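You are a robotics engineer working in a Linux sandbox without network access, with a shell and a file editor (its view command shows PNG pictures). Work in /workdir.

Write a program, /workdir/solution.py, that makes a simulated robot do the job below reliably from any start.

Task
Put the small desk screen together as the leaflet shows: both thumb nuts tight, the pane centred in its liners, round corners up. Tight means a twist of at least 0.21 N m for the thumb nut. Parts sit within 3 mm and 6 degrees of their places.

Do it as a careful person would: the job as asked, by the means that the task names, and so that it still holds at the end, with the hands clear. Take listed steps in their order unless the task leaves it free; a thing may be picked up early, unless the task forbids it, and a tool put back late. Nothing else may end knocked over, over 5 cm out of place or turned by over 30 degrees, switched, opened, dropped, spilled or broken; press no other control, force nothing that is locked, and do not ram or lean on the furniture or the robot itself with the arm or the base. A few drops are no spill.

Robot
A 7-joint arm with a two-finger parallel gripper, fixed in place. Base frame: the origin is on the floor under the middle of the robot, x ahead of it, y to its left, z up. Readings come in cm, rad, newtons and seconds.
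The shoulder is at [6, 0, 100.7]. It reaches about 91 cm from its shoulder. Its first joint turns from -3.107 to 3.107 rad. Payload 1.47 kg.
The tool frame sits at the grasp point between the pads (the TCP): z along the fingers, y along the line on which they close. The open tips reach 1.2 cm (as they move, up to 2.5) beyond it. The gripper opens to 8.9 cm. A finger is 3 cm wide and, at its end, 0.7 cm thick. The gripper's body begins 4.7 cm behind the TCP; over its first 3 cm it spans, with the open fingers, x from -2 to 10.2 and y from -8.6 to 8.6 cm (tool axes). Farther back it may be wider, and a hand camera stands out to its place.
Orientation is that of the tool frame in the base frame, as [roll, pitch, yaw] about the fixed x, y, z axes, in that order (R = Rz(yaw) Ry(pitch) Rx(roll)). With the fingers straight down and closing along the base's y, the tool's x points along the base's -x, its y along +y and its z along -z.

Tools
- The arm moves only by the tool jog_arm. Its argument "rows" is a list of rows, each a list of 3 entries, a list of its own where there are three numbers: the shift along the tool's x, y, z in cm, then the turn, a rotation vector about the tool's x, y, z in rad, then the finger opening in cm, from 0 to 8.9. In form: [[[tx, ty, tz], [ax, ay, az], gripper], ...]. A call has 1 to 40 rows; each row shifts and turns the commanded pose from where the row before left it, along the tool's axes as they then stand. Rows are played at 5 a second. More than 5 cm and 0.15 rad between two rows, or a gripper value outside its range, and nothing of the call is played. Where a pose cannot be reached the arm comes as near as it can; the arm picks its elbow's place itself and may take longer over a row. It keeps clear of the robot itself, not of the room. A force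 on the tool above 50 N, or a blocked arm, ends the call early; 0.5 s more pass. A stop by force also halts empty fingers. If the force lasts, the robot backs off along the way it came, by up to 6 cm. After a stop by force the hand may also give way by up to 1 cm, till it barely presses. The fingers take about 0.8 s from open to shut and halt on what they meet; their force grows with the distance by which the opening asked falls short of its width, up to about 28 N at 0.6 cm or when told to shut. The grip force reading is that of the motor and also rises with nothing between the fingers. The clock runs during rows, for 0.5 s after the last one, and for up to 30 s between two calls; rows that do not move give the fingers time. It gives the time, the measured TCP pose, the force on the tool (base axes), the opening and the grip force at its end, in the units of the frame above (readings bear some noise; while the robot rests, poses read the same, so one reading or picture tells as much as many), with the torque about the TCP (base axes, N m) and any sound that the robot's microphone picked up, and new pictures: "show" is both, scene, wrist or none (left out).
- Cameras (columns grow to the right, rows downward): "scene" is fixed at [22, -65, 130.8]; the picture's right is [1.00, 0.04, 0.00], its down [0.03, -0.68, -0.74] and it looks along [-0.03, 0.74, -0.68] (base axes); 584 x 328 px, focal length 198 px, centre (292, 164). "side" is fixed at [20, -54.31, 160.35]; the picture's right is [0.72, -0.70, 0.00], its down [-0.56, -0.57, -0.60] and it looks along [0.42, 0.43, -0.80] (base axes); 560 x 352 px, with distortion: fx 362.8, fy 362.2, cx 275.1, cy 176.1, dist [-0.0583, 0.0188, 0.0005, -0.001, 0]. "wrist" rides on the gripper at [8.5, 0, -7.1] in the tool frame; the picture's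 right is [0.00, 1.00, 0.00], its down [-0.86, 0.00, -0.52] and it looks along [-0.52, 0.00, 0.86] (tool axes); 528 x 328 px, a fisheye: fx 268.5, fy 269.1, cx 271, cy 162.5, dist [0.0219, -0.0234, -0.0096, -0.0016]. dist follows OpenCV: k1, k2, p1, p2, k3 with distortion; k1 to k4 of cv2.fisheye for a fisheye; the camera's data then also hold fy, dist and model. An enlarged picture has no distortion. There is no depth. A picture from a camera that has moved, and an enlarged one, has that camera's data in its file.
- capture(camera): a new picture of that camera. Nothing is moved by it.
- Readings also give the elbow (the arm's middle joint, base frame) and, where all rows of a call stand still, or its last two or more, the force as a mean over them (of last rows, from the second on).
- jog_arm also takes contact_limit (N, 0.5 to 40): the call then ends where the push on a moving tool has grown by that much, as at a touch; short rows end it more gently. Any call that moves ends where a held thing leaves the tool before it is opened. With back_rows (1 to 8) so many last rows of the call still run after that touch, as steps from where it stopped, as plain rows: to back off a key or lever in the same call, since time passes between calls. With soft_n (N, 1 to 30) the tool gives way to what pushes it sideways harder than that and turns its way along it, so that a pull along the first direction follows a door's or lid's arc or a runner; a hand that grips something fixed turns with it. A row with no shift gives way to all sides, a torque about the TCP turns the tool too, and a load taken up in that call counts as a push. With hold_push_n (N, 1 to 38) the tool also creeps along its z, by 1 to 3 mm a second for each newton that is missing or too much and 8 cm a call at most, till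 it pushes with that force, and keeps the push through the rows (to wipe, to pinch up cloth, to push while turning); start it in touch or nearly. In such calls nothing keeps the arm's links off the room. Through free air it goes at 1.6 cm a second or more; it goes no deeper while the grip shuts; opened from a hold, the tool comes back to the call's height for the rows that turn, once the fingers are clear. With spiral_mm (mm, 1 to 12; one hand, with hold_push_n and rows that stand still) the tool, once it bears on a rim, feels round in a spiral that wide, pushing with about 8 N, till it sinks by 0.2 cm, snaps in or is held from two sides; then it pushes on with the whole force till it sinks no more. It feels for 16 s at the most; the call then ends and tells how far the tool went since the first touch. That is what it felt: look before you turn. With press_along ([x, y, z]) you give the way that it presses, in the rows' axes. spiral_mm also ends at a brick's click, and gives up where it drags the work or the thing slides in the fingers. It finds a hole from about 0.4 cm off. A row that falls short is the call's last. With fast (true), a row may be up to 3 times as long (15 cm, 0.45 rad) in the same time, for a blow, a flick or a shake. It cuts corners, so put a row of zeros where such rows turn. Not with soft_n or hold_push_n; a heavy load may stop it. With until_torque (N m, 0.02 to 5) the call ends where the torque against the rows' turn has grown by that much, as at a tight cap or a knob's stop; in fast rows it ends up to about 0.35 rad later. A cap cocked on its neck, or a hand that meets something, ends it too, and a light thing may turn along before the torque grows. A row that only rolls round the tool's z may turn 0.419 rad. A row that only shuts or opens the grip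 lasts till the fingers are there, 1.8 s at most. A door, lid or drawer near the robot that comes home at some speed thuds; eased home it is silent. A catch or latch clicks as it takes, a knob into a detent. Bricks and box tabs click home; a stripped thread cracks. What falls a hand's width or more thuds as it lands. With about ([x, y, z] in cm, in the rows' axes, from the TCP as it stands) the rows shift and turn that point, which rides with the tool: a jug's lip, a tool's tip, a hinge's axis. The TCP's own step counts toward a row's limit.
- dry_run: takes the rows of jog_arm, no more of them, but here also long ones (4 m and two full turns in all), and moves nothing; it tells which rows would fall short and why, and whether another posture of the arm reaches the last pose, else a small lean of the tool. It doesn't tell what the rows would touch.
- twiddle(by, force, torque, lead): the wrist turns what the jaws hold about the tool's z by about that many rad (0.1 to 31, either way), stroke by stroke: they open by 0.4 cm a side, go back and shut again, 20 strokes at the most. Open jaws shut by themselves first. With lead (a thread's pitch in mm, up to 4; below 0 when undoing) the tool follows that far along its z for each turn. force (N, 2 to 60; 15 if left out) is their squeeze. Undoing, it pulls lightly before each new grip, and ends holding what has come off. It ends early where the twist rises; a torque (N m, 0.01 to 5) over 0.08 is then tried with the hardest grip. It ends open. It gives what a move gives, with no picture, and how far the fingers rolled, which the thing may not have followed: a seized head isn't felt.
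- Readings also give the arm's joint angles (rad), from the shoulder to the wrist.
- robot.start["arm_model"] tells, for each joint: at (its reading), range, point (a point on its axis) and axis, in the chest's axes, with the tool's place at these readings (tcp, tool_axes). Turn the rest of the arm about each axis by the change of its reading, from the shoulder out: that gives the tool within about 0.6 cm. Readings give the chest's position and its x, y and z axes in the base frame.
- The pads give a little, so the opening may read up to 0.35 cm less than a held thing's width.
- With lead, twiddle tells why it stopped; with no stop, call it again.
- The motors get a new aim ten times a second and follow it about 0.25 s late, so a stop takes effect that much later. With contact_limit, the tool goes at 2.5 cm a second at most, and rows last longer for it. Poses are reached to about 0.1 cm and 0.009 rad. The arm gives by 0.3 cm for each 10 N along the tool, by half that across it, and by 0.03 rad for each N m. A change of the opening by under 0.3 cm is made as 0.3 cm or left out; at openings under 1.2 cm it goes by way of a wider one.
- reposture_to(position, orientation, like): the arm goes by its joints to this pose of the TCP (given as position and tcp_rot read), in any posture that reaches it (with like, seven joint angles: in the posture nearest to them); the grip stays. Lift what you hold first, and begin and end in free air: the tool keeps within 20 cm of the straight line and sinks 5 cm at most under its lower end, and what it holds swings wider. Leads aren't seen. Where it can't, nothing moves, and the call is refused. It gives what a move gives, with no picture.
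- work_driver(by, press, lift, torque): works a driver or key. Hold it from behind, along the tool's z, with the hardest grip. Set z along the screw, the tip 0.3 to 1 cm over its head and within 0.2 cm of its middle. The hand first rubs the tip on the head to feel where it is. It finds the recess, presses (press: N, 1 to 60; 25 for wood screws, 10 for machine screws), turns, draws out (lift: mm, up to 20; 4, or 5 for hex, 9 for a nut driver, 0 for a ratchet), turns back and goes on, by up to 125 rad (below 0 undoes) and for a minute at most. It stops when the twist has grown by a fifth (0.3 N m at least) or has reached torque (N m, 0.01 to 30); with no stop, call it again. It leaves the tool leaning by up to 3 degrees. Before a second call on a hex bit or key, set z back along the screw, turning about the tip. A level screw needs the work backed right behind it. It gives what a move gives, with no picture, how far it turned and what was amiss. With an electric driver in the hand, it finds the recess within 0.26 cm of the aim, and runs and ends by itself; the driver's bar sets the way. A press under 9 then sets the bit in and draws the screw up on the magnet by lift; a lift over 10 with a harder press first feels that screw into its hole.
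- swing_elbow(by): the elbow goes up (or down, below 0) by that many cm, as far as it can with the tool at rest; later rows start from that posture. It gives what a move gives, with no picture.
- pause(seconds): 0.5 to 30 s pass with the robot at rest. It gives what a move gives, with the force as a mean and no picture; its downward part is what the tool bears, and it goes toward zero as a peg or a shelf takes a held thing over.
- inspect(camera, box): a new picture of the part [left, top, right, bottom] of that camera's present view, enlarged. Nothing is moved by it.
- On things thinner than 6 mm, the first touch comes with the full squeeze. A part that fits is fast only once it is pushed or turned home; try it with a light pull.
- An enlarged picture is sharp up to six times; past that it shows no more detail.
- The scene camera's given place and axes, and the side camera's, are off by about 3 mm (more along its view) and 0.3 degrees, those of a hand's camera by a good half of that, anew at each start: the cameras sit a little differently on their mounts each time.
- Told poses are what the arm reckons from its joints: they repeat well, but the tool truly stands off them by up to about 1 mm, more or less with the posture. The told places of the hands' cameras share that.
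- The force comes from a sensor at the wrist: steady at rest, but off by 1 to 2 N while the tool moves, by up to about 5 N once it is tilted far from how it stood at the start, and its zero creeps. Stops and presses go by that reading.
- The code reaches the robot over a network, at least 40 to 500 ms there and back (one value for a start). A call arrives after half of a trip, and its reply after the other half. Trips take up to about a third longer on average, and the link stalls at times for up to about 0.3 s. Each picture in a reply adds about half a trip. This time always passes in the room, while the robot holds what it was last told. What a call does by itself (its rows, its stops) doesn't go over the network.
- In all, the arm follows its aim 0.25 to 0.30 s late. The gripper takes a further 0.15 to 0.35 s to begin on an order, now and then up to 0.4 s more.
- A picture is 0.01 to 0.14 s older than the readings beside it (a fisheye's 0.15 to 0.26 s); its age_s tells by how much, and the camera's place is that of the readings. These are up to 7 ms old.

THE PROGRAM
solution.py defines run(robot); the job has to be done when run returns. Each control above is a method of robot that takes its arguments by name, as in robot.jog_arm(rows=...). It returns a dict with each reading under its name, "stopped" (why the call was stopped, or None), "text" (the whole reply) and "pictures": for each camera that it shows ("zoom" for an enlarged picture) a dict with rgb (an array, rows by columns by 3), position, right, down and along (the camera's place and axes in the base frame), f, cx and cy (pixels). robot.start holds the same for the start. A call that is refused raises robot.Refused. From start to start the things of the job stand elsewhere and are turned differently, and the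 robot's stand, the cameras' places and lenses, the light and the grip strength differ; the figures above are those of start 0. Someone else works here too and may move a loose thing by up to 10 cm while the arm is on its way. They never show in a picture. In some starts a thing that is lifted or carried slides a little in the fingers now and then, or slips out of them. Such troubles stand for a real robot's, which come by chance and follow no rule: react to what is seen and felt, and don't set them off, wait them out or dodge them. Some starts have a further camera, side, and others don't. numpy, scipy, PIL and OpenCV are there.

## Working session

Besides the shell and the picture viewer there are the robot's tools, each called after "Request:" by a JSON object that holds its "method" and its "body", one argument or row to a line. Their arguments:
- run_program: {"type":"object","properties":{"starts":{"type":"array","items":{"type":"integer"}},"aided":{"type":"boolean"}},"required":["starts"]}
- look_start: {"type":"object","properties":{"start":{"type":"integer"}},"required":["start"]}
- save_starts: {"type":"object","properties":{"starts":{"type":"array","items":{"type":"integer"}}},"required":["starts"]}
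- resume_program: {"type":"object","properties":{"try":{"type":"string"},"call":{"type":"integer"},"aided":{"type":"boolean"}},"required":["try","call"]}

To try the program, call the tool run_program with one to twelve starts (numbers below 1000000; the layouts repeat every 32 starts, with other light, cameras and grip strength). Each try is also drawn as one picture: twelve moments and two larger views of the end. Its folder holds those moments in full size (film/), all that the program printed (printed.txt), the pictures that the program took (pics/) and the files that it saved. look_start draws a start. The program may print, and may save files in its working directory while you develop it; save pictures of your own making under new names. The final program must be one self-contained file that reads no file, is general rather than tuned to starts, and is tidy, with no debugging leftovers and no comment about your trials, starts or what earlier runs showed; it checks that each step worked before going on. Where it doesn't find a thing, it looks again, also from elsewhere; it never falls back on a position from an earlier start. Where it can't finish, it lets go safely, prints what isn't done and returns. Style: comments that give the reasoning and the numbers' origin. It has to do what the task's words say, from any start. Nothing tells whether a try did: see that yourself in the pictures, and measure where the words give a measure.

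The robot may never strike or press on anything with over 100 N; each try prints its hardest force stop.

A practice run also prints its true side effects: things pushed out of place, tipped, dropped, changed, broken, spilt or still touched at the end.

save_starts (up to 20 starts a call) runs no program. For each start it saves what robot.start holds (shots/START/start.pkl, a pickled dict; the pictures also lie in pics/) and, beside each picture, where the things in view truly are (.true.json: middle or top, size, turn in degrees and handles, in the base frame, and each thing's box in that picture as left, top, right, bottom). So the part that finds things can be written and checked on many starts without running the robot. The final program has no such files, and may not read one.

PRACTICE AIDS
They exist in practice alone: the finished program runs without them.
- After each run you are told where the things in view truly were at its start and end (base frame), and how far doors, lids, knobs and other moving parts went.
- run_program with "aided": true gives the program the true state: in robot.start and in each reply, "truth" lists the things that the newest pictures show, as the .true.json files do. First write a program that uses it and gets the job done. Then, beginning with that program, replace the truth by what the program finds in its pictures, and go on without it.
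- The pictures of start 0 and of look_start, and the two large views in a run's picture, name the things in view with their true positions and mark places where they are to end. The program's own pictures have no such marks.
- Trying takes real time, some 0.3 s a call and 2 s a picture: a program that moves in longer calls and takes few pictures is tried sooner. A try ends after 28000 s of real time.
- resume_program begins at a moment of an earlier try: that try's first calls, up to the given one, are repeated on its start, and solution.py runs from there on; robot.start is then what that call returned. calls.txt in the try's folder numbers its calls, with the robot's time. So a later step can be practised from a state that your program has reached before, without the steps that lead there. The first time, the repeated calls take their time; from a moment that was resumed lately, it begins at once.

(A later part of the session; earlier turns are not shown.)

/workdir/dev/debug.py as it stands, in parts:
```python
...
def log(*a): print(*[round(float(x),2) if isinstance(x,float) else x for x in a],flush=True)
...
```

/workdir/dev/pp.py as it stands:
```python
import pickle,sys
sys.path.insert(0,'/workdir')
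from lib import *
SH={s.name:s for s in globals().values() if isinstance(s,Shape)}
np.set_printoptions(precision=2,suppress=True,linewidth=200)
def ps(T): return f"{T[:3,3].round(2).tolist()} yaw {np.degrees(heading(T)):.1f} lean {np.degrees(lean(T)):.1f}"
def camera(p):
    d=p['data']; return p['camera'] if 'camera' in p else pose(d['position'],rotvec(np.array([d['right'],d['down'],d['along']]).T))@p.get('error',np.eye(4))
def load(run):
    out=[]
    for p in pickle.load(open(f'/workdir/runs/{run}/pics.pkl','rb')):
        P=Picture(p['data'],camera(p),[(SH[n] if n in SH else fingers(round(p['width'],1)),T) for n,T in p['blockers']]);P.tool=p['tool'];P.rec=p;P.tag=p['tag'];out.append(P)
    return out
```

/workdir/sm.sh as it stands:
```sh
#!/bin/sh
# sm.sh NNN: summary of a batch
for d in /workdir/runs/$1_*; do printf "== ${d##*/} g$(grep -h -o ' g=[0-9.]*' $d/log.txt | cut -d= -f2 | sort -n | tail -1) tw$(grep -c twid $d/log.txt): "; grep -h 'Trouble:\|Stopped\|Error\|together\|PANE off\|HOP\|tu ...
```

```bash
cd /workdir && ./sm.sh 029; for s in 70 71 75; do echo ==== $s; grep -n "FIT.*pane" runs/029_start$s/log.txt | head -40; tail -25 runs/029_start$s/log.txt | cut -c1-260; done
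```

```text
== 029_start66 g28.5 tw46: [Trouble: the clamp is not where it was seen.] 0.1 0.0 -0.1 -0.0 -0.1 -0.1 0.0 [ PANE off [-0.18, 0.01, 0.12]] [ PANE off [0.04, 0.01, 0.13]] [The screen is put together.] 
== 029_start68 g28.9 tw46: 0.1 0.1 0.1 0.6 0.7 -0.0 -0.3 2.6 2.6 -0.1 -0.1 [ PANE off [-0.21, -0.11, 0.04]] [ PANE off [0.03, -0.08, 0.09]] [The screen is put together.] 
== 029_start69 g27.3 tw46: 0.2 0.1 -0.1 -0.1 -0.1 -0.2 -0.3 [ PANE off [0.17, -0.03, 0.05]] [ PANE off [-0.05, -0.04, 0.05]] [The screen is put together.] 
== 029_start70 g27.6 tw46: 0.2 0.1 -0.0 -0.1 -0.0 -0.1 [Trouble: the pane is not seen in the fingers.] [Trouble: the pane is not seen in the fingers.] [Trouble: the pane is not seen in the fingers.] [Trouble: the pane is not seen in the fingers.] [Trouble: the pane is not seen in the fingers.] [Trouble: the pane is not seen in the fingers.] [Trouble: the pane is not seen in the fingers.] [Trouble: the pane is not seen in the fingers.] [Trouble: the pane is not seen in the fingers.] [Trouble: the pane is not seen in the fingers.] [Stopped: the pane is not seen in the fingers. Not done: pane.] 
== 029_start71 g28.7 tw46: 0.1 [Trouble: the clamp is not where it was seen.] 0.1 0.1 -0.1 -0.1 -0.1 [Trouble: the pane is not seen in the fingers.] 3.3 3.3 3.3 3.3 3.3 0.0 [Trouble: the pane is not seen in the fingers.] 2.9 [Trouble: the pane is not seen in the fingers.] 2.9 [Trouble: the pane is not seen in the fingers.] [Trouble: the pane is not seen in the fingers.] [Trouble: the pane is not seen in the fingers.] [Trouble: the pane is not seen in the fingers.] 2.9 [Trouble: the pane is not seen in the fingers.] 2.9 2.9 [Trouble: the pane is not seen in the fingers.] [Trouble: the pane is not seen in the fingers.] [Stopped: the pane is not seen in the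 fingers. Not done: pane.] 
== 029_start74 g28.4 tw46: 0.2 0.1 -0.1 -0.0 -0.3 -0.2 [Trouble: the pane is not seen in the fingers.] -0.0 0.1 [ PANE off [-0.16, -0.07, 0.1]] [ PANE off [0.01, -0.04, 0.11]] [The screen is put together.] 
== 029_start75 g28.4 tw46: 0.1 0.1 0.0 0.7 0.7 0.0 -0.1 -0.1 [Trouble: the pane is not seen in the fingers.] [Trouble: the pane is not seen in the fingers.] [Trouble: the pane is not seen in the fingers.] [Trouble: the pane is not seen in the fingers.] [Trouble: the pane is not seen in the fingers.] [Trouble: the pane is not seen in the fingers.] [Trouble: the pane is not seen in the fingers.] [Trouble: the pane is not seen in the fingers.] [Trouble: the pane is not seen in the fingers.] [Trouble: the pane is not seen in the fingers.] [Stopped: the pane is not seen in the fingers. Not done: pane.] 
== 029_start77 g28.3 tw46: 0.1 0.0 -0.2 0.1 -0.1 -0.3 0.1 [ PANE off [0.03, -0.01, 0.1]] [The screen is put together.] 
== 029_start83 g28.3 tw46: 0.1 0.4 -0.0 0.1 0.1 -0.2 -0.1 [ PANE off [-0.24, 0.01, 0.12]] [ PANE off [-0.02, -0.01, 0.11]] [The screen is put together.] 
== 029_start88 g28.7 tw46: -0.0 0.1 0.0 0.1 -0.1 -0.1 -0.1 [ PANE off [-0.01, -0.03, 0.05]] [The screen is put together.] 
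== 029_start90 g28.7 tw46: 0.3 0.2 -0.1 -0.1 -0.2 -0.4 0.0 [ PANE off [-0.03, 0.04, 0.12]] [The screen is put together.] 
== 029_start91 g28.4 tw46: 0.1 0.2 0.0 -0.0 -0.2 -0.1 0.1 [ PANE off [-0.01, 0.02, 0.06]] [The screen is put together.] 
==== 70
6:FIT 4 pane pane [64.27, -9.64, 76.16] yaw 94.4 lean 0.3 share 0.69
7:FIT 5 pane pane [63.63, -11.28, 76.54] yaw 94.6 lean 0.3 share 0.33
8:FIT 6 pane pane [49.77, -45.86, 76.09] yaw -0.9 lean 0.1 share 0.80
9:FIT 7 pane pane [49.8, -45.92, 76.11] yaw -1.0 lean 0.1 share 0.98
202:FIT 53 pane pane [49.81, -45.93, 76.13] yaw -1.0 lean 0.1 share 0.97
203:FIT 54 pane_near pane [49.81, -45.88, 76.13] yaw -1.0 lean 0.2 share 0.82
211:FIT 57 held pane [56.48, -17.91, 86.51] yaw 94.2 lean 0.3 share 0.53
212:FIT 58 held pane [56.48, -17.91, 86.21] yaw 94.3 lean 0.3 share 0.50
216:FIT 59 held pane [49.8, -45.92, 86.6] yaw -0.8 lean 0.3 share 0.53
217:FIT 60 held pane [49.81, -45.91, 86.3] yaw -1.1 lean 0.3 share 0.50
221:FIT 61 held pane [49.77, -45.9, 86.53] yaw -0.8 lean 0.3 share 0.53
222:FIT 62 held pane [49.78, -45.89, 86.23] yaw -1.1 lean 0.3 share 0.53
226:FIT 63 held pane [49.91, -45.93, 86.49] yaw -1.3 lean 0.5 share 0.53
227:FIT 64 held pane [49.91, -45.91, 86.19] yaw -1.6 lean 0.5 share 0.50
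231:FIT 65 held pane [49.81, -45.94, 86.51] yaw -0.8 lean 0.4 share 0.53
232:FIT 66 held pane [49.81, -45.93, 86.21] yaw -1.1 lean 0.3 share 0.56
236:FIT 67 held pane [49.78, -45.94, 86.5] yaw -0.8 lean 0.4 share 0.53
237:FIT 68 held pane [49.78, -45.93, 86.2] yaw -1.1 lean 0.3 share 0.50
241:FIT 69 held pane [49.88, -45.9, 86.49] yaw -0.8 lean 0.5 share 0.53
242:FIT 70 held pane [49.88, -45.89, 86.19] yaw -1.1 lean 0.5 share 0.50
246:FIT 71 held pane [49.94, -45.88, 86.59] yaw -0.8 lean 0.5 share 0.53
247:FIT 72 held pane [49.94, -45.87, 86.29] yaw -1.1 lean 0.5 share 0.50
251:FIT 73 held pane [49.76, -45.97, 86.56] yaw -1.3 lean 0.4 share 0.53
252:FIT 74 held pane [49.76, -45.99, 86.26] yaw -1.1 lean 0.4 share 0.50
256:FIT 75 held pane [49.77, -45.98, 86.51] yaw -1.0 lean 0.4 share 0.53
257:FIT 76 held pane [49.78, -45.97, 86.21] yaw -1.3 lean 0.3 share 0.56
262:FIT 77 held pane [49.79, -45.96, 86.46] yaw -1.0 lean 0.4 share 0.53
263:FIT 78 held pane [49.8, -45.94, 86.16] yaw -1.3 lean 0.3 share 0.56
FIT 69 held pane [49.88, -45.9, 86.49] yaw -0.8 lean 0.5 share 0.53
FIT 70 held pane [49.88, -45.89, 86.19] yaw -1.1 lean 0.5 share 0.50
Trouble: the pane is not seen in the fingers.
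t: 994.3 | position: [49.78, -46.01, 100.97] | tcp_rot: [-3.133, -0.002, -0.014] | wrist_force: [-0.3, -0.7, -2.6] | mean force: [-0.21, -0.58, -2.57] | wrist_torque: [0.09, -0.03, -0.01] | width: 0.59 | grip_force: 26.4 | joint angles: [-0.707, 0.616, -0.176,
  #326 jog_ n=11 {'contact_limit': 20} t=998.7 p=[49.85, -46.02, 105.98] F=[-0.4, -0.5, -2.7] T=[0.06, -0.04, -0.01] w=0.59 g=26.9 q3,7=-0.7,-0.2,-0.8 
FIT 71 held pane [49.94, -45.88, 86.59] yaw -0.8 lean 0.5 share 0.53
FIT 72 held pane [49.94, -45.87, 86.29] yaw -1.1 lean 0.5 share 0.50
Trouble: the pane is not seen in the fingers.
t: 1002.4 | position: [49.84, -45.99, 101.07] | tcp_rot: [-3.133, -0.002, -0.014] | wrist_force: [-0.4, -0.6, -2.9] | mean force: [-0.39, -0.6, -2.75] | wrist_torque: [0.07, -0.04, -0.01] | width: 0.59 | grip_force: 26.6 | joint angles: [-0.709, 0.62, -0.175, 
  #333 jog_ n=11 {'contact_limit': 20} t=1006.8 p=[49.83, -46.06, 106.11] F=[-0.1, -0.4, -2.6] T=[0.05, 0.0, -0.02] w=0.59 g=27.0 q3,7=-0.7,-0.2,-0.8 
FIT 73 held pane [49.76, -45.97, 86.56] yaw -1.3 lean 0.4 share 0.53
FIT 74 held pane [49.76, -45.99, 86.26] yaw -1.1 lean 0.4 share 0.50
Trouble: the pane is not seen in the fingers.
t: 1009.8 | position: [49.78, -46.01, 101.04] | tcp_rot: [-3.138, 0.006, -0.023] | wrist_force: [-0.7, -0.6, -2.5] | mean force: [-0.53, -0.61, -2.61] | wrist_torque: [0.07, -0.08, -0.02] | width: 0.59 | grip_force: 26.2 | joint angles: [-0.705, 0.621, -0.176,
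  #340 jog_ n=11 {'contact_limit': 20} t=1014.3 p=[49.78, -46.02, 106.09] F=[-0.3, -0.3, -2.8] T=[0.04, -0.04, -0.01] w=0.59 g=26.4 q3,7=-0.7,-0.2,-0.8 
FIT 75 held pane [49.77, -45.98, 86.51] yaw -1.0 lean 0.4 share 0.53
FIT 76 held pane [49.78, -45.97, 86.21] yaw -1.3 lean 0.3 share 0.56
Trouble: the pane is not seen in the fingers.
t: 1017.5 | position: [49.76, -46.03, 100.99] | tcp_rot: [-3.137, 0.004, -0.017] | wrist_force: [-0.4, -0.3, -2.5] | mean force: [-0.47, -0.28, -2.5] | wrist_torque: [0.03, -0.05, -0.01] | width: 0.59 | grip_force: 26.3 | joint angles: [-0.709, 0.62, -0.173, 1
Stopped: the pane is not seen in the fingers. Not done: pane.
  #347 jog_ n=11 {'contact_limit': 20} t=1021.9 p=[49.81, -46.02, 105.97] F=[-0.7, -0.4, -2.8] T=[0.05, -0.09, -0.01] w=0.59 g=26.6 q3,7=-0.7,-0.2,-0.8 
FIT 77 held pane [49.79, -45.96, 86.46] yaw -1.0 lean 0.4 share 0.53
FIT 78 held pane [49.8, -45.94, 86.16] yaw -1.3 lean 0.3 share 0.56
  #353 jog_ n=40 {'contact_limit': 5} t=1034.6 p=[49.83, -45.94, 94.88] F=[-0.5, -0.3, -2.6] T=[0.02, -0.07, -0.01] w=0.59 g=26.7 q3,7=-0.7,-0.2,-0.8 
  #354 jog_ n=40 {'contact_limit': 5} t=1041.6 p=[49.8, -45.93, 90.62] F=[-0.6, -0.4, -1.0] T=[-0.01, -0.13, 0.01] w=0.59 g=26.8 q3,7=-0.7,-0.2,-0.9 ["stopped in row 32: the force on the tool changed by as much as was asked; the commanded pose now lies on the 
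==== 71
6:FIT 4 pane pane [65.39, -0.91, 76.19] yaw 89.1 lean 0.5 share 0.45
7:FIT 5 pane pane [57.44, -36.69, 76.18] yaw 5.6 lean 0.2 share 0.88
8:FIT 6 pane pane [57.45, -36.78, 76.17] yaw 5.6 lean 0.4 share 0.99
212:FIT 58 pane pane [57.55, -36.79, 76.26] yaw 5.6 lean 0.4 share 0.98
213:FIT 59 pane_near pane [57.51, -36.51, 76.26] yaw 5.6 lean 0.2 share 0.91
221:FIT 62 held pane [52.44, -8.98, 86.51] yaw 89.8 lean 0.2 share 0.53
222:FIT 63 held pane [52.41, -8.98, 85.91] yaw 89.8 lean 0.2 share 0.56
226:FIT 64 held pane [57.56, -36.47, 86.42] yaw 5.7 lean 0.4 share 0.56
227:FIT 65 held pane [57.57, -36.48, 86.14] yaw 5.8 lean 0.3 share 0.50
239:FIT 66 held pane [57.55, -36.75, 80.77] yaw 5.8 lean 0.4 share 0.56
240:FIT 67 held pane [57.55, -36.75, 80.77] yaw 5.7 lean 0.4 share 0.56
250:FIT 68 held pane [57.48, -36.7, 80.75] yaw 5.7 lean 0.3 share 0.56
251:FIT 69 held pane [57.48, -36.7, 80.75] yaw 5.7 lean 0.3 share 0.56
263:FIT 70 held pane [57.52, -36.91, 80.79] yaw 5.6 lean 0.6 share 0.56
264:FIT 71 held pane [57.52, -36.91, 80.78] yaw 5.6 lean 0.6 share 0.56
276:FIT 72 held pane [57.66, -36.78, 80.74] yaw 5.7 lean 0.4 share 0.56
277:FIT 73 held pane [57.66, -36.78, 80.74] yaw 5.7 lean 0.4 share 0.56
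289:FIT 74 held pane [57.44, -36.79, 80.74] yaw 5.6 lean 0.5 share 0.56
290:FIT 75 held pane [57.44, -36.79, 80.74] yaw 5.6 lean 0.5 share 0.56
300:FIT 77 pane pane [57.08, -37.34, 75.55] yaw 5.8 lean 0.6 share 0.83
301:FIT 78 pane_near pane [57.0, -36.66, 75.56] yaw 5.7 lean 0.8 share 0.63
309:FIT 81 held pane [52.2, -8.92, 86.53] yaw 89.9 lean 0.4 share 0.36
310:FIT 82 held pane [52.18, -8.92, 84.13] yaw 90.2 lean 0.4 share 0.37
314:FIT 83 held pane [57.06, -36.5, 86.46] yaw 6.0 lean 1.1 share 0.36
315:FIT 84 held pane [57.06, -36.51, 85.86] yaw 5.7 lean 1.1 share 0.61
327:FIT 85 held pane [57.06, -37.33, 79.7] yaw 5.8 lean 0.6 share 0.53
328:FIT 86 held pane [57.06, -37.32, 79.7] yaw 5.8 lean 0.6 share 0.61
332:FIT 87 held pane [56.99, -36.61, 86.46] yaw 5.8 lean 1.1 share 0.58
333:FIT 88 held pane [56.99, -36.61, 86.46] yaw 5.7 lean 1.1 share 0.61
345:FIT 89 held pane [57.16, -37.35, 79.78] yaw 5.9 lean 0.7 share 0.47
346:FIT 90 held pane [57.16, -37.34, 79.78] yaw 5.9 lean 0.7 share 0.53
350:FIT 91 held pane [57.05, -36.73, 86.45] yaw 5.8 lean 0.8 share 0.53
351:FIT 92 held pane [57.05, -36.72, 86.45] yaw 5.8 lean 0.8 share 0.58
355:FIT 93 held pane [56.96, -36.51, 86.51] yaw 5.4 lean 1.3 share 0.39
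356:FIT 94 held pane [56.96, -36.54, 85.91] yaw 5.5 lean 1.3 share 0.53
360:FIT 95 held pane [56.97, -36.61, 86.48] yaw 5.4 lean 0.8 share 0.39
361:FIT 96 held pane [56.97, -36.6, 85.29] yaw 5.3 lean 0.8 share 0.53
365:FIT 97 held pane [56.98, -36.58, 86.5] yaw 5.4 lean 0.8 share 0.39
366:FIT 98 held pane [56.99, -36.62, 85.91] yaw 5.5 lean 0.8 share 0.56
378:FIT 99 held pane [57.1, -37.41, 79.68] yaw 5.5 lean 0.7 share 0.50
  #472 jog_ n=2 {'contact_limit': 8} t=1185.4 p=[57.05, -36.94, 95.65] F=[0.3, -0.3, -4.2] T=[0.03, 0.06, 0.0] w=0.6 g=27.6 q3,7=-0.5,-0.1,-0.8 
   settle [ 0.04  0.02 -0.04] [-0.13 -0.66 -0.16]
   settle [-0.01  0.05  0.01] [-0.19 -0.14  0.35]
   settle [-0.1   0.05  0.06] [ 0.16  0.35 -0.11]
  #477 jog_ n=32 {'contact_limit': 4} t=1193.2 p=[57.06, -37.05, 94.12] F=[0.4, -0.2, -3.0] T=[-0.05, -0.07, -0.02] w=0.6 g=27.7 q3,7=-0.5,-0.1,-0.8 ["stopped in row 12: the force on the tool changed by as much as was asked; the commanded pose now lies on the 
TOUCH left 2.92 [ 0.4 -0.2 -3. ]
  #478 jog_ n=23 {'contact_limit': 4} t=1194.5 p=[57.03, -36.96, 94.11] F=[0.7, -0.1, -1.9] T=[0.0, -0.19, 0.0] w=0.6 g=27.9 q3,7=-0.5,-0.1,-0.8 ["stopped in row 4: the force on the tool changed by as much as was asked; the commanded pose now lies on the row's
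TOUCH left 2.91 [ 0.7 -0.1 -1.9]
  HOP [0.  0.1] left 2.91
  #479 jog_ n=4 {'contact_limit': 20} t=1196.0 p=[57.02, -37.01, 95.34] F=[0.3, -0.2, -4.3] T=[0.01, 0.06, -0.01] w=0.6 g=27.7 q3,7=-0.5,-0.1,-0.8 
FIT 105 held pane [57.07, -37.22, 79.69] yaw 5.7 lean 0.4 share 0.50
FIT 106 held pane [57.07, -37.22, 79.69] yaw 5.7 lean 0.4 share 0.50
Trouble: the pane is not seen in the fingers.
t: 1196.0 | position: [57.02, -37.01, 95.34] | tcp_rot: [3.134, 0.002, 0.098] | wrist_force: [0.3, -0.2, -4.3] | wrist_torque: [0.01, 0.06, -0.01] | width: 0.6 | grip_force: 27.7 | joint angles: [-0.546, 0.576, -0.115, 1.29, 0.058, 1.276, -0.756] | elbow: [23.
  #483 jog_ n=11 {'contact_limit': 20} t=1200.5 p=[57.0, -36.97, 100.35] F=[0.3, -0.1, -4.3] T=[0.0, 0.06, 0.0] w=0.6 g=28.2 q3,7=-0.6,-0.1,-0.8 
FIT 107 held pane [56.99, -36.67, 86.49] yaw 5.7 lean 0.8 share 0.53
FIT 108 held pane [56.99, -36.67, 86.49] yaw 5.7 lean 0.8 share 0.58
Trouble: the pane is not seen in the fingers.
t: 1203.4 | position: [57.02, -36.76, 102.14] | tcp_rot: [-3.129, 0.005, 0.098] | wrist_force: [0.1, 0.0, -4.3] | mean force: [0.22, -0.07, -4.32] | wrist_torque: [-0.02, 0.03, 0.0] | width: 0.6 | grip_force: 27.3 | joint angles: [-0.56, 0.597, -0.11, 1.058, 0
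Stopped: the pane is not seen in the fingers. Not done: pane.
  #490 jog_ n=11 {'contact_limit': 20} t=1207.9 p=[57.04, -36.79, 107.16] F=[0.0, 0.1, -4.2] T=[-0.04, 0.03, -0.01] w=0.6 g=27.5 q3,7=-0.6,-0.1,-0.7 
FIT 109 held pane [56.97, -36.64, 86.53] yaw 5.7 lean 0.8 share 0.50
FIT 110 held pane [56.97, -36.64, 86.53] yaw 5.7 lean 0.8 share 0.56
  #496 jog_ n=40 {'contact_limit': 5} t=1220.0 p=[57.02, -36.69, 96.16] F=[0.0, 0.0, -4.2] T=[-0.01, 0.01, 0.0] w=0.6 g=28.0 q3,7=-0.6,-0.1,-0.8 
  #497 jog_ n=40 {'contact_limit': 5} t=1228.3 p=[56.94, -36.68, 90.88] F=[-0.1, -0.2, -3.4] T=[-0.08, 0.0, -0.04] w=0.6 g=27.6 q3,7=-0.6,-0.1,-0.8 ["stopped in row 39: the force on the tool changed by as much as was asked; the commanded pose now lies on the r
==== 75
6:FIT 4 pane pane [55.21, -21.28, 76.2] yaw 23.0 lean 0.2 share 0.43
7:FIT 5 pane pane [56.32, -41.9, 76.11] yaw 16.7 lean 0.1 share 0.73
8:FIT 6 pane pane [56.46, -41.99, 76.17] yaw 16.7 lean 0.2 share 1.00
230:FIT 63 pane pane [56.45, -42.03, 76.2] yaw 16.7 lean 0.3 share 1.00
231:FIT 64 pane_near pane [56.37, -41.84, 76.21] yaw 16.7 lean 0.1 share 0.88
239:FIT 67 held pane [60.28, -13.0, 86.5] yaw 105.9 lean 0.1 share 0.50
240:FIT 68 held pane [60.27, -13.01, 86.19] yaw 106.0 lean 0.1 share 0.47
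244:FIT 69 held pane [56.57, -41.93, 86.53] yaw 17.3 lean 0.3 share 0.50
245:FIT 70 held pane [56.57, -41.88, 85.94] yaw 17.1 lean 0.4 share 0.45
249:FIT 71 held pane [56.51, -41.97, 86.5] yaw 16.6 lean 0.4 share 0.50
250:FIT 72 held pane [56.51, -41.97, 86.5] yaw 16.6 lean 0.4 share 0.50
254:FIT 73 held pane [56.48, -41.93, 86.49] yaw 16.6 lean 0.4 share 0.50
255:FIT 74 held pane [56.48, -41.93, 86.49] yaw 16.6 lean 0.4 share 0.50
259:FIT 75 held pane [56.35, -41.85, 86.5] yaw 16.7 lean 0.2 share 0.47
260:FIT 76 held pane [56.35, -41.85, 86.5] yaw 16.7 lean 0.2 share 0.47
264:FIT 77 held pane [56.4, -41.84, 86.52] yaw 16.7 lean 0.2 share 0.50
265:FIT 78 held pane [56.4, -41.85, 86.52] yaw 16.7 lean 0.2 share 0.50
269:FIT 79 held pane [56.37, -41.94, 86.49] yaw 16.6 lean 0.4 share 0.50
270:FIT 80 held pane [56.37, -41.94, 86.49] yaw 16.6 lean 0.4 share 0.50
274:FIT 81 held pane [56.5, -41.94, 86.52] yaw 17.1 lean 0.2 share 0.47
275:FIT 82 held pane [56.5, -41.93, 86.52] yaw 17.1 lean 0.2 share 0.50
279:FIT 83 held pane [56.42, -41.94, 86.52] yaw 17.1 lean 0.2 share 0.47
280:FIT 84 held pane [56.41, -41.89, 85.93] yaw 16.9 lean 0.2 share 0.50
284:FIT 85 held pane [56.43, -41.95, 86.53] yaw 16.5 lean 0.2 share 0.50
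285:FIT 86 held pane [56.43, -41.95, 86.53] yaw 16.5 lean 0.2 share 0.50
290:FIT 87 held pane [56.45, -41.94, 86.52] yaw 16.5 lean 0.2 share 0.50
291:FIT 88 held pane [56.45, -41.94, 86.52] yaw 16.5 lean 0.2 share 0.50
FIT 79 held pane [56.37, -41.94, 86.49] yaw 16.6 lean 0.4 share 0.50
FIT 80 held pane [56.37, -41.94, 86.49] yaw 16.6 lean 0.4 share 0.50
Trouble: the pane is not seen in the fingers.
t: 1089.2 | position: [56.37, -41.84, 100.91] | tcp_rot: [3.136, 0.004, 0.288] | wrist_force: [-1.9, 1.3, -3.4] | mean force: [-1.86, 1.24, -3.43] | wrist_torque: [-0.18, -0.3, 0.03] | width: 0.59 | grip_force: 27.6 | joint angles: [-0.567, 0.728, -0.25, 0.895
  #353 jog_ n=9 {'contact_limit': 20} t=1093.6 p=[56.33, -41.88, 104.71] F=[-1.6, 1.3, -3.5] T=[-0.19, -0.24, 0.04] w=0.59 g=27.6 q3,7=-0.6,-0.2,-1.0 
FIT 81 held pane [56.5, -41.94, 86.52] yaw 17.1 lean 0.2 share 0.47
FIT 82 held pane [56.5, -41.93, 86.52] yaw 17.1 lean 0.2 share 0.50
Trouble: the pane is not seen in the fingers.
t: 1096.7 | position: [56.43, -41.88, 100.94] | tcp_rot: [3.138, -0.002, 0.295] | wrist_force: [-1.9, 1.4, -3.5] | mean force: [-1.94, 1.29, -3.43] | wrist_torque: [-0.19, -0.29, 0.03] | width: 0.59 | grip_force: 26.9 | joint angles: [-0.574, 0.733, -0.241, 0.
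  #360 jog_ n=9 {'contact_limit': 20} t=1101.0 p=[56.41, -41.86, 104.68] F=[-2.0, 1.5, -3.6] T=[-0.2, -0.3, 0.03] w=0.59 g=27.3 q3,7=-0.6,-0.2,-1.0 
FIT 83 held pane [56.42, -41.94, 86.52] yaw 17.1 lean 0.2 share 0.47
FIT 84 held pane [56.41, -41.89, 85.93] yaw 16.9 lean 0.2 share 0.50
Trouble: the pane is not seen in the fingers.
t: 1104.1 | position: [56.35, -41.88, 100.94] | tcp_rot: [3.138, -0.002, 0.295] | wrist_force: [-2.3, 1.3, -3.1] | mean force: [-2.18, 1.37, -3.17] | wrist_torque: [-0.17, -0.35, 0.03] | width: 0.59 | grip_force: 27.6 | joint angles: [-0.576, 0.731, -0.236, 0.
  #367 jog_ n=9 {'contact_limit': 20} t=1108.6 p=[56.31, -41.88, 104.73] F=[-1.9, 1.3, -3.7] T=[-0.17, -0.29, 0.03] w=0.59 g=27.6 q3,7=-0.6,-0.2,-1.0 
FIT 85 held pane [56.43, -41.95, 86.53] yaw 16.5 lean 0.2 share 0.50
FIT 86 held pane [56.43, -41.95, 86.53] yaw 16.5 lean 0.2 share 0.50
Trouble: the pane is not seen in the fingers.
t: 1111.7 | position: [56.36, -41.9, 100.95] | tcp_rot: [3.138, -0.002, 0.286] | wrist_force: [-2.0, 1.5, -3.3] | mean force: [-2.02, 1.35, -3.28] | wrist_torque: [-0.22, -0.3, 0.03] | width: 0.59 | grip_force: 27.5 | joint angles: [-0.578, 0.731, -0.232, 0.88
Stopped: the pane is not seen in the fingers. Not done: pane.
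  #374 jog_ n=9 {'contact_limit': 20} t=1116.1 p=[56.4, -41.9, 104.69] F=[-1.8, 1.4, -3.2] T=[-0.19, -0.28, 0.02] w=0.59 g=27.9 q3,7=-0.6,-0.2,-1.0 
FIT 87 held pane [56.45, -41.94, 86.52] yaw 16.5 lean 0.2 share 0.50
FIT 88 held pane [56.45, -41.94, 86.52] yaw 16.5 lean 0.2 share 0.50
  #380 jog_ n=40 {'contact_limit': 5} t=1128.5 p=[56.37, -41.83, 94.91] F=[-1.9, 1.6, -3.1] T=[-0.22, -0.29, 0.03] w=0.59 g=27.7 q3,7=-0.6,-0.2,-1.1 
  #381 jog_ n=40 {'contact_limit': 5} t=1135.7 p=[56.45, -41.93, 90.63] F=[-1.9, 1.2, -1.7] T=[-0.19, -0.26, 0.08] w=0.59 g=27.6 q3,7=-0.6,-0.2,-1.1 ["stopped in row 32: the force on the tool changed by as much as was asked; the commanded pose now lies on the 
```

```bash
cd /workdir && cat dev/mont.py; python3 dev/mont.py a.png 400 029_start70:57,59 029_start71:62,66,81,85 029_start75:67 029_start77:$(grep 'held pane' runs/029_start77/log.txt | head -1 | cut -d' ' -f2) ; for d in runs/028_* runs/029_*; do echo "$d $(grep 'held pane' $d/log.txt | head -4 | awk '{printf "%s ", $(NF>13?13:NF)}')"; done
```

```text
import sys,glob,cv2,numpy as np
# mont.py out size RUN:n RUN:n ...
out,size=sys.argv[1],int(sys.argv[2]); ims=[]
for a in sys.argv[3:]:
    r,ns=a.split(':')
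    for n in ns.split(','):
        im=cv2.imread(glob.glob(f'/workdir/runs/{r}/o{int(n):03d}_*.jpg')[0]); h,w=im.shape[:2]; c=np.zeros((size,size,3),np.uint8)
        k=size/max(h,w); im=cv2.resize(im,None,fx=k,fy=k,interpolation=cv2.INTER_AREA); c[:im.shape[0],:im.shape[1]]=im[:size,:size]; ims.append(c)
cols=min(len(ims),max(1,1600//size))
while len(ims)%cols: ims.append(np.zeros_like(ims[0]))
cv2.imwrite(out,np.vstack([np.hstack(ims[i:i+cols]) for i in range(0,len(ims),cols)]))
runs/028_start15 0.26 0.65 
runs/028_start52 0.86 
runs/028_start64 0.68 0.70 
runs/028_start65 0.68 0.68 
runs/028_start67 0.70 0.72 
runs/028_start72 0.68 0.64 
runs/028_start73 0.67 0.67 
runs/028_start76 0.56 0.44 
runs/028_start80 0.77 0.77 
runs/028_start81 0.56 0.56 
runs/028_start87 0.67 0.58 
runs/028_start92 0.56 0.56 
runs/029_start66 0.56 0.56 
runs/029_start68 0.78 
runs/029_start69 0.44 0.58 
runs/029_start70 0.53 0.50 0.53 0.50 
runs/029_start71 0.53 0.56 0.56 0.50 
runs/029_start74 0.50 0.39 0.56 0.50 
runs/029_start75 0.50 0.47 0.50 0.45 
runs/029_start77 0.80 
runs/029_start83 0.68 0.55 
runs/029_start88 0.56 0.61 
runs/029_start90 0.63 0.50 
runs/029_start91 0.56 0.67 
```

View /workdir/a.png

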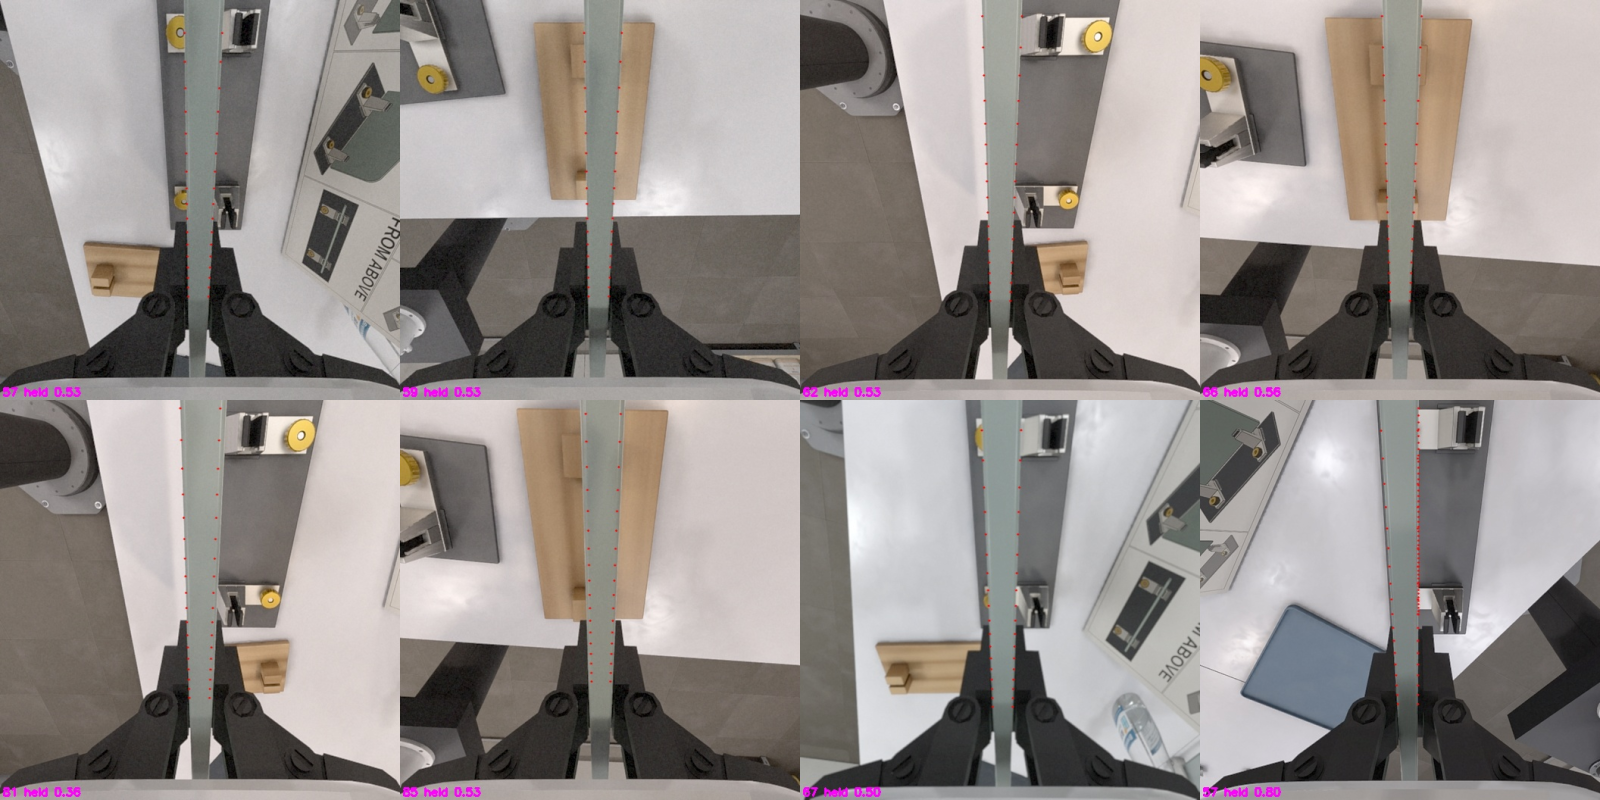

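```bash
cd /workdir && cat > dev/margins.py <<'EOF'
import glob,re,sys,collections,numpy as np
D=collections.defaultdict(list)
for r in sys.argv[1:]:
  for f in sorted(glob.glob(f'runs/{r}_*/log.txt')):
    for l in open(f):
        m=re.match(r'FIT (\d+) (.*?) \[.* share ([-\d.]+)',l)
        if m: D[m[2]].append((float(m[3]),f.split('/')[1]+':'+m[1]))
for k,v in sorted(D.items()):
    v.sort(); s=np.array([a for a,_ in v])
    print(f'{k:34s} n={len(v):3d} q5/25/50={np.percentile(s,[5,25,50]).round(2)}',' '.join(f'{a:.2f}@{b[1:3]}_{b[9:]}' for a,b in v[:5]))
EOF
python3 dev/margins.py 028 029; sed -n '/FIT 57 held/,/FIT 59/p' runs/029_start70/log.txt | cut -c1-200; sed -n '/FIT 75 held/,/FIT 79/p' runs/029_start71/log.txt | cut -c1-200; python3 dev/mont.py a.png 530 029_start71:58,77,78
```

```text
at_clamp clamp                     n=192 q5/25/50=[0.69 0.75 0.79] 0.59@29_71:31 0.59@29_71:32 0.59@29_83:37 0.59@29_83:38 0.68@29_71:39
at_foot plate foot plate           n=176 q5/25/50=[0.76 0.84 0.94] 0.67@28_52:64 0.68@28_52:66 0.72@28_81:10 0.72@28_81:11 0.75@28_80:58
at_pair of clamps pair of clamps   n= 52 q5/25/50=[0.82 0.86 0.89] 0.79@28_76:58 0.79@28_76:59 0.82@29_74:73 0.82@29_74:74 0.83@29_74:64
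at_stud stud                       n= 96 q5/25/50=[0.83 0.86 0.9 ] 0.75@29_71:33 0.75@29_71:34 0.81@28_52:39 0.81@28_52:40 0.83@28_52:31
clamp clamp                        n=102 q5/25/50=[0.86 0.88 0.9 ] 0.23@29_66:10 0.41@29_71:17 0.60@29_71:20 0.84@28_76:21 0.86@28_64:11
examine liner                      n= 14 q5/25/50=[0.42 0.45 0.47] 0.42@29_75:42 0.42@29_75:43 0.45@29_74:39 0.45@29_74:40 0.45@29_74:45
foot plate foot plate              n= 53 q5/25/50=[0.87 0.92 0.95] 0.84@29_68:0 0.85@29_71:0 0.85@29_74:0 0.88@28_76:1 0.89@28_52:1
held clamp                         n= 95 q5/25/50=[0.68 0.71 0.73] 0.63@28_80:12 0.65@29_91:13 0.67@28_65:14 0.67@28_72:13 0.67@29_90:17
held liner                         n=103 q5/25/50=[0.68 0.81 0.85] 0.38@29_90:56 0.64@28_15:52 0.65@28_64:50 0.65@28_65:44 0.67@28_64:44
held pane                          n=131 q5/25/50=[0.39 0.5  0.53] 0.26@28_15:59 0.36@29_71:81 0.36@29_71:83 0.36@29_74:76 0.37@29_71:82
held thumb nut                     n= 52 q5/25/50=[0.92 0.94 0.95] 0.86@29_68:38 0.87@29_70:29 0.91@29_75:29 0.92@29_68:29 0.92@29_74:36
hunt liner                         n= 11 q5/25/50=[0.36 0.52 0.56] 0.35@29_75:48 0.37@29_74:47 0.50@29_75:44 0.53@29_74:44 0.56@29_74:41
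liner liner                        n=102 q5/25/50=[0.81 0.84 0.9 ] 0.76@29_74:9 0.78@29_75:9 0.80@28_15:8 0.81@28_76:9 0.81@28_76:9
pane pane                          n=104 q5/25/50=[0.34 0.68 0.88] 0.27@28_52:6 0.27@28_52:7 0.29@29_83:4 0.32@28_73:4 0.33@29_70:5
pane_in pane                       n= 29 q5/25/50=[0.8  0.87 0.96] 0.76@29_91:58 0.78@28_15:63 0.82@29_83:64 0.83@29_83:62 0.84@29_74:77
pane_near pane                     n= 26 q5/25/50=[0.75 0.81 0.86] 0.63@29_71:78 0.74@29_74:72 0.78@28_64:54 0.78@28_76:57 0.78@29_74:63
placed clamp                       n= 51 q5/25/50=[0.85 0.88 0.92] 0.83@29_83:24 0.84@28_76:17 0.85@28_67:22 0.85@29_77:23 0.86@28_52:19
placed liner                       n= 48 q5/25/50=[0.96 0.97 0.98] 0.95@28_80:44 0.96@29_68:47 0.96@29_83:49 0.97@28_15:54 0.97@28_52:50
placed thumb nut                   n= 96 q5/25/50=[0.87 0.9  0.92] 0.81@29_90:45 0.84@29_70:31 0.86@28_76:42 0.86@29_74:30 0.87@28_52:35
thumb nut thumb nut                n=103 q5/25/50=[0.88 0.92 0.94] 0.65@28_15:22 0.86@29_83:8 0.87@28_52:12 0.87@29_70:9 0.87@29_83:8
tray tray                          n= 51 q5/25/50=[0.8  0.95 0.97] 0.77@29_74:2 0.78@29_69:2 0.79@29_68:2 0.81@28_80:2 0.82@29_91:2
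FIT 57 held pane [56.48, -17.91, 86.51] yaw 94.2 lean 0.3 share 0.53
FIT 58 held pane [56.48, -17.91, 86.21] yaw 94.3 lean 0.3 share 0.50
Trouble: the pane is not seen in the fingers.
t: 946.6 | position: [56.57, -17.95, 100.99] | tcp_rot: [-3.136, 0.002, 1.646] | wrist_force: [0.0, -0.1, -2.6] | wrist_torque: [0.02, 0.01, -0.01] | width: 0.59 | grip_force: 26.6 | joint angles: [-0
  #284 jog_ n=11 {'contact_limit': 20} t=951.6 p=[56.61, -17.97, 105.94] F=[-0.4, -0.7, -2.2] T=[0.1, -0.05, -0.01] w=0.59 g=26.4 q3,7=-0.5,0.2,-2.0 
FIT 59 held pane [49.8, -45.92, 86.6] yaw -0.8 lean 0.3 share 0.53
FIT 75 held pane [57.44, -36.79, 80.74] yaw 5.6 lean 0.5 share 0.56
   in hand change [0.   0.01 0.  ] [ 0.   -0.02 -0.12]
  #349 jog_ n=2 {'contact_limit': 8} t=1012.4 p=[57.62, -36.47, 95.1] F=[0.3, 0.0, -4.2] T=[0.0, 0.06, 0.0] w=0.6 g=27.6 q3,7=-0.7,0.1,-0.7 
   settle [ 0.04  0.07 -0.07] [-0.1   0.2   0.14]
   settle [ 0.07 -0.03 -0.01] [-0.05 -0.26  0.14]
   settle [-0.06 -0.03  0.  ] [-0.11  0.25 -0.38]
  #354 jog_ n=31 {'contact_limit': 4} t=1024.1 p=[57.59, -36.54, 90.71] F=[-0.1, 0.4, -2.9] T=[-0.01, -0.06, -0.05] w=0.6 g=27.8 q3,7=-0.7,0.1,-0.7 ["stopped in row 31: the force on the tool changed b
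TOUCH left 0.01 [-0.1  0.4 -2.9]
  HOP [0.  0.2] left 0.01
FIT 76 foot plate foot plate [59.16, -8.9, 75.16] yaw 89.9 lean 0.3 share 0.91
FIT 77 pane pane [57.08, -37.34, 75.55] yaw 5.8 lean 0.6 share 0.83
FIT 78 pane_near pane [57.0, -36.66, 75.56] yaw 5.7 lean 0.8 share 0.63
   vs expected [-0.0, 0.69, 0.02] yaw -0.1 lean 1.4 tilt 0.0
  #366 jog_ n=13 {'contact_limit': 6} t=1048.9 p=[56.99, -36.82, 90.02] F=[0.3, 0.2, -0.7] T=[-0.02, 0.04, -0.01] w=3.48 g=0.1 q3,7=-0.6,-0.1,-0.8 
  #368 jog_ n=10 {'contact_limit': 15} t=1053.6 p=[57.01, -36.79, 94.58] F=[0.3, 0.1, -4.3] T=[-0.02, 0.07, 0.0] w=0.6 g=27.7 q3,7=-0.6,-0.1,-0.8 
   carry at 2
FIT 79 at_pair of clamps pair of clamps [59.19, -9.04, 75.24] yaw 89.8 lean 0.4 share 0.89
```

View /workdir/a.png

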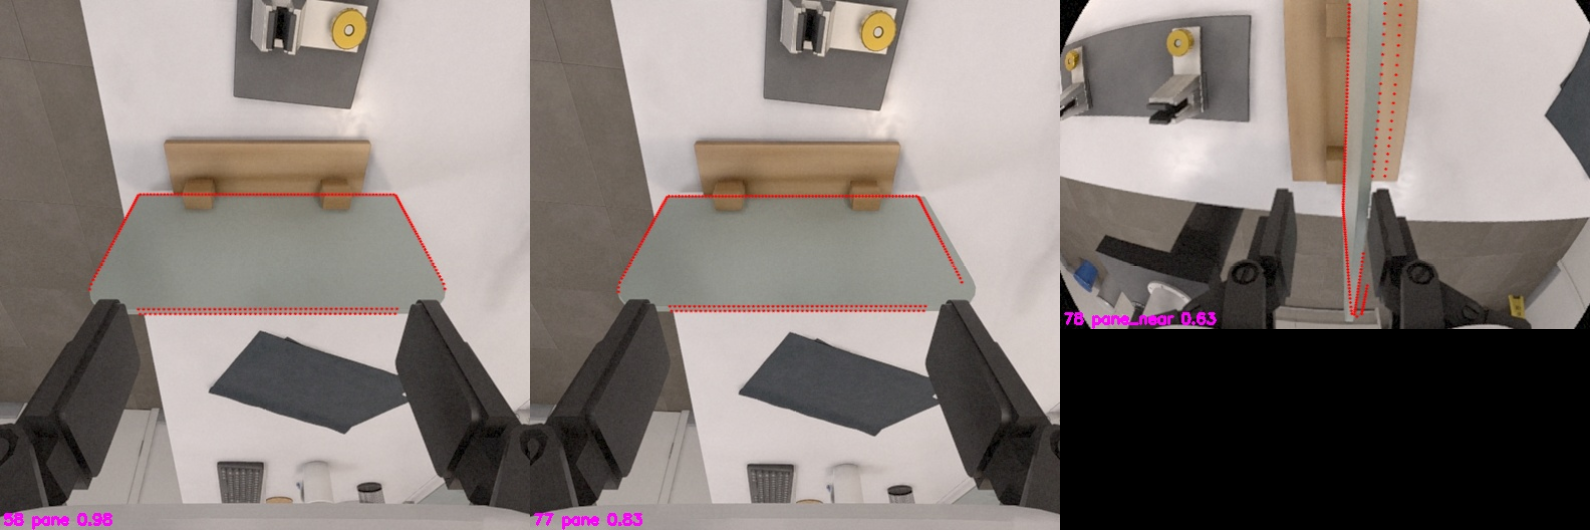

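```bash
cd /workdir && for s in 74 75; do echo == $s; grep 'FIT' runs/029_start$s/log.txt | grep 'liner' | cut -c1-150 | head -24; done; python3 dev/mont.py a.png 400 029_start74:9,39,41,42,44 029_start75:9,44,45; ls dev; sed -n 1,60p dev/t_ex2.py
```

```text
== 74
FIT 9 liner liner [54.58, 28.16, 75.03] yaw 71.8 lean 0.1 share 0.84
FIT 9 liner liner [68.12, 22.09, 75.47] yaw 86.0 lean 0.2 share 0.76
FIT 39 examine liner [47.42, -16.45, 80.49] yaw 138.5 lean 179.5 share 0.45
FIT 40 examine liner [47.42, -16.45, 80.49] yaw 138.5 lean 179.5 share 0.45
FIT 41 hunt liner [39.26, -5.9, 75.77] yaw 70.6 lean 1.4 share 0.56
FIT 42 examine liner [39.08, 0.8, 75.85] yaw -9.0 lean 86.8 share 0.47
FIT 43 examine liner [39.08, 0.8, 75.85] yaw -9.0 lean 86.8 share 0.47
FIT 44 hunt liner [36.11, -6.2, 75.26] yaw 51.6 lean 81.9 share 0.56
FIT 44 hunt liner [39.51, -5.98, 80.25] yaw -103.3 lean 176.8 share 0.53
FIT 45 examine liner [39.15, -3.49, 76.24] yaw -173.4 lean 85.5 share 0.45
FIT 46 examine liner [39.15, -3.49, 76.24] yaw -173.4 lean 85.5 share 0.45
FIT 47 hunt liner [54.44, 33.22, 74.99] yaw 104.3 lean 0.5 share 0.82
FIT 47 hunt liner [56.28, 34.49, 75.26] yaw 43.5 lean 1.5 share 0.37
FIT 48 examine liner [54.49, 33.04, 75.31] yaw 104.0 lean 0.2 share 0.91
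FIT 49 examine liner [54.49, 33.04, 75.31] yaw 104.0 lean 0.2 share 0.91
FIT 50 liner liner [54.44, 33.01, 75.29] yaw 103.6 lean 0.1 share 0.99
FIT 53 held liner [65.87, -4.84, 83.88] yaw -128.2 lean 0.5 share 0.83
FIT 54 held liner [65.86, -4.83, 83.91] yaw -128.1 lean 0.6 share 0.81
FIT 55 placed liner [67.63, -2.19, 78.5] yaw -127.9 lean 0.6 share 1.00
FIT 56 liner liner [54.61, 28.0, 75.29] yaw 71.5 lean 0.1 share 0.97
FIT 59 held liner [53.51, -20.51, 83.89] yaw -128.1 lean 0.4 share 0.89
FIT 60 held liner [53.5, -20.5, 83.91] yaw -128.2 lean 0.4 share 0.87
FIT 61 placed liner [55.54, -17.98, 78.5] yaw -128.2 lean 0.5 share 1.00
== 75
FIT 9 liner liner [54.41, 23.1, 75.01] yaw 70.2 lean 0.1 share 0.83
FIT 9 liner liner [54.43, 28.16, 75.07] yaw 103.1 lean 0.0 share 0.78
FIT 42 examine liner [67.67, -22.94, 79.69] yaw 24.9 lean 179.2 share 0.42
FIT 43 examine liner [67.67, -22.94, 79.69] yaw 24.9 lean 179.2 share 0.42
FIT 44 hunt liner [64.6, -34.52, 75.1] yaw 19.3 lean 1.3 share 0.62
FIT 44 hunt liner [67.19, -32.54, 75.18] yaw 14.7 lean 3.8 share 0.50
FIT 45 examine liner [60.69, -29.82, 76.7] yaw 114.2 lean 86.4 share 0.62
FIT 46 examine liner [60.69, -29.82, 76.7] yaw 114.2 lean 86.4 share 0.62
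FIT 47 hunt liner [63.95, -32.52, 76.12] yaw 19.0 lean 81.4 share 0.76
FIT 47 hunt liner [61.09, -34.78, 75.76] yaw 104.7 lean 89.1 share 0.69
FIT 48 hunt liner [54.33, 28.23, 74.97] yaw 103.2 lean 0.6 share 0.79
FIT 48 hunt liner [62.72, 4.98, 75.37] yaw 12.3 lean 2.1 share 0.35
FIT 49 examine liner [54.5, 28.06, 75.44] yaw 102.4 lean 0.3 share 0.95
FIT 50 examine liner [54.5, 28.06, 75.44] yaw 102.4 lean 0.3 share 0.95
FIT 51 liner liner [54.43, 28.05, 75.35] yaw 102.2 lean 0.2 share 0.98
FIT 54 held liner [62.72, -5.24, 83.92] yaw -74.0 lean 0.5 share 0.92
FIT 55 held liner [62.71, -5.25, 83.93] yaw -73.9 lean 0.6 share 0.94
FIT 56 placed liner [61.81, -2.08, 78.52] yaw -74.0 lean 0.1 share 0.97
FIT 57 liner liner [54.44, 23.09, 75.33] yaw 70.0 lean 0.1 share 0.95
FIT 60 held liner [68.29, -24.39, 83.94] yaw -73.9 lean 0.1 share 0.81
FIT 61 held liner [68.27, -24.4, 83.97] yaw -73.9 lean 0.3 share 0.79
FIT 62 placed liner [67.39, -21.35, 78.53] yaw -74.0 lean 0.1 share 0.99
base.py
cal.py
cal2.py
cal3.py
cal4.py
debug.py
drop.py
e1.py
e2.py
e3.py
e4.py
e5.py
e6.py
e7.py
e8.py
e9.py
ed.py
exp1.py
exp2.py
exp3.py
fit0.py
margins.py
mont.py
parfit.py
pp.py
reach.py
resume.py
sheet.py
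t_col.py
t_col2.py
t_ex2.py
t_exam.py
t_last.py
t_liner.py
t_plate.py
t_search.py
t_turn.py
tq.py
truth.py
import sys,time; sys.path.insert(0,'/workdir/dev')
from pp import *
import lib
lib.show=lambda *a:None
SH['liner']=LINER
def ray(P):
    d=P.pose[:3,:3]@np.r_[(P.size/2-P.centre)/P.focal,1]; return d/norm(d)
def case(run,i,centre=None):
    pk=pickle.load(open(f'/workdir/runs/{run}/pics.pkl','rb')); out=[]
    for p in pk[i:i+2]:
        P=Picture(p['data'],camera(p),[(SH[n],T) for n,T in p['blockers'] if n!='fingers']); P.cover(fingers(round(p['width'],1)),p['tool']); out.append(P)
    A=sum(np.eye(3)-np.outer(d,d) for d in [ray(P) for P in out]); b=sum((np.eye(3)-np.outer(ray(P),ray(P)))@P.eye for P in out)
    c=np.linalg.solve(A,b)
    if centre is not None: c[:2]=centre
    sc=Scene(None); sc.plate=[q for q in pk[:i] if q['tag']=='foot plate'][-1]['fits'][0][1]
    t=[q for q in pk[:i] if q['tag']=='tray'][-1]['fits'][0][1]; sc.tray=flat(*t[:2,3],sc.plate[2,3]+0.2,heading(t))
    sc.loose=[Thing(s,T) for s,T in out[0].blockers[:-1]]
    sc.view=lambda *a,**k:None; it=iter(out); sc.picture=lambda *a,**k:next(it)
    return sc,SH[pk[i]['fits'][0][0]],out,c,pk[i]['fits'][0]
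def overlay(pic,shape,T,text):
    im=pic.tone.clip(0,255).astype(np.uint8).copy()
    for u in pic.edges(shape,T)[1]: cv2.circle(im,(int(u[0]*16),int(u[1]*16)),14,(255,0,0),-1,cv2.LINE_AA,4)
    u=pic.project(carry(T,shape.middle)); h=int(1.7*shape.radius*pic.scale(T[:3,3])); im=np.pad(im,((600,600),(600,600),(0,0)))
    u=u.clip(-300,800).astype(int)+600; im=cv2.resize(im[u[1]-h:u[1]+h,u[0]-h:u[0]+h],(200,200),interpolation=cv2.INTER_AREA)
    cv2.putText(im,text,(3,194),0,.45,(255,0,255),1); return im
if __name__=='__main__':
  ims=[]
  for a in sys.argv[2:]:
    run,i,*c=a.split(':'); run=run.replace('_','_start'); t=time.time()
    sc,shape,pics,c,old=case(run,int(i),[float(v) for v in c] or None)
    f=sc.examine(shape,c)
    if not f: print(a,'none'); continue
    print(a,shape.name,'old %.2f'%old[2],'new %.2f'%f.share,carry(f.pose,shape.middle),'lean %.0f'%np.degrees(lean(f.pose)),'t %.0f'%(time.time()-t),flush=True)
    ims+=[overlay(p,shape,f.pose,'%s %.2f'%(a[:10],f.share)) for p in pics]
  while len(ims)%8: ims.append(ims[0]*0)
  cv2.imwrite(sys.argv[1],np.vstack([np.hstack(ims[i:i+8]) for i in range(0,len(ims),8)])[:,:,::-1])
```

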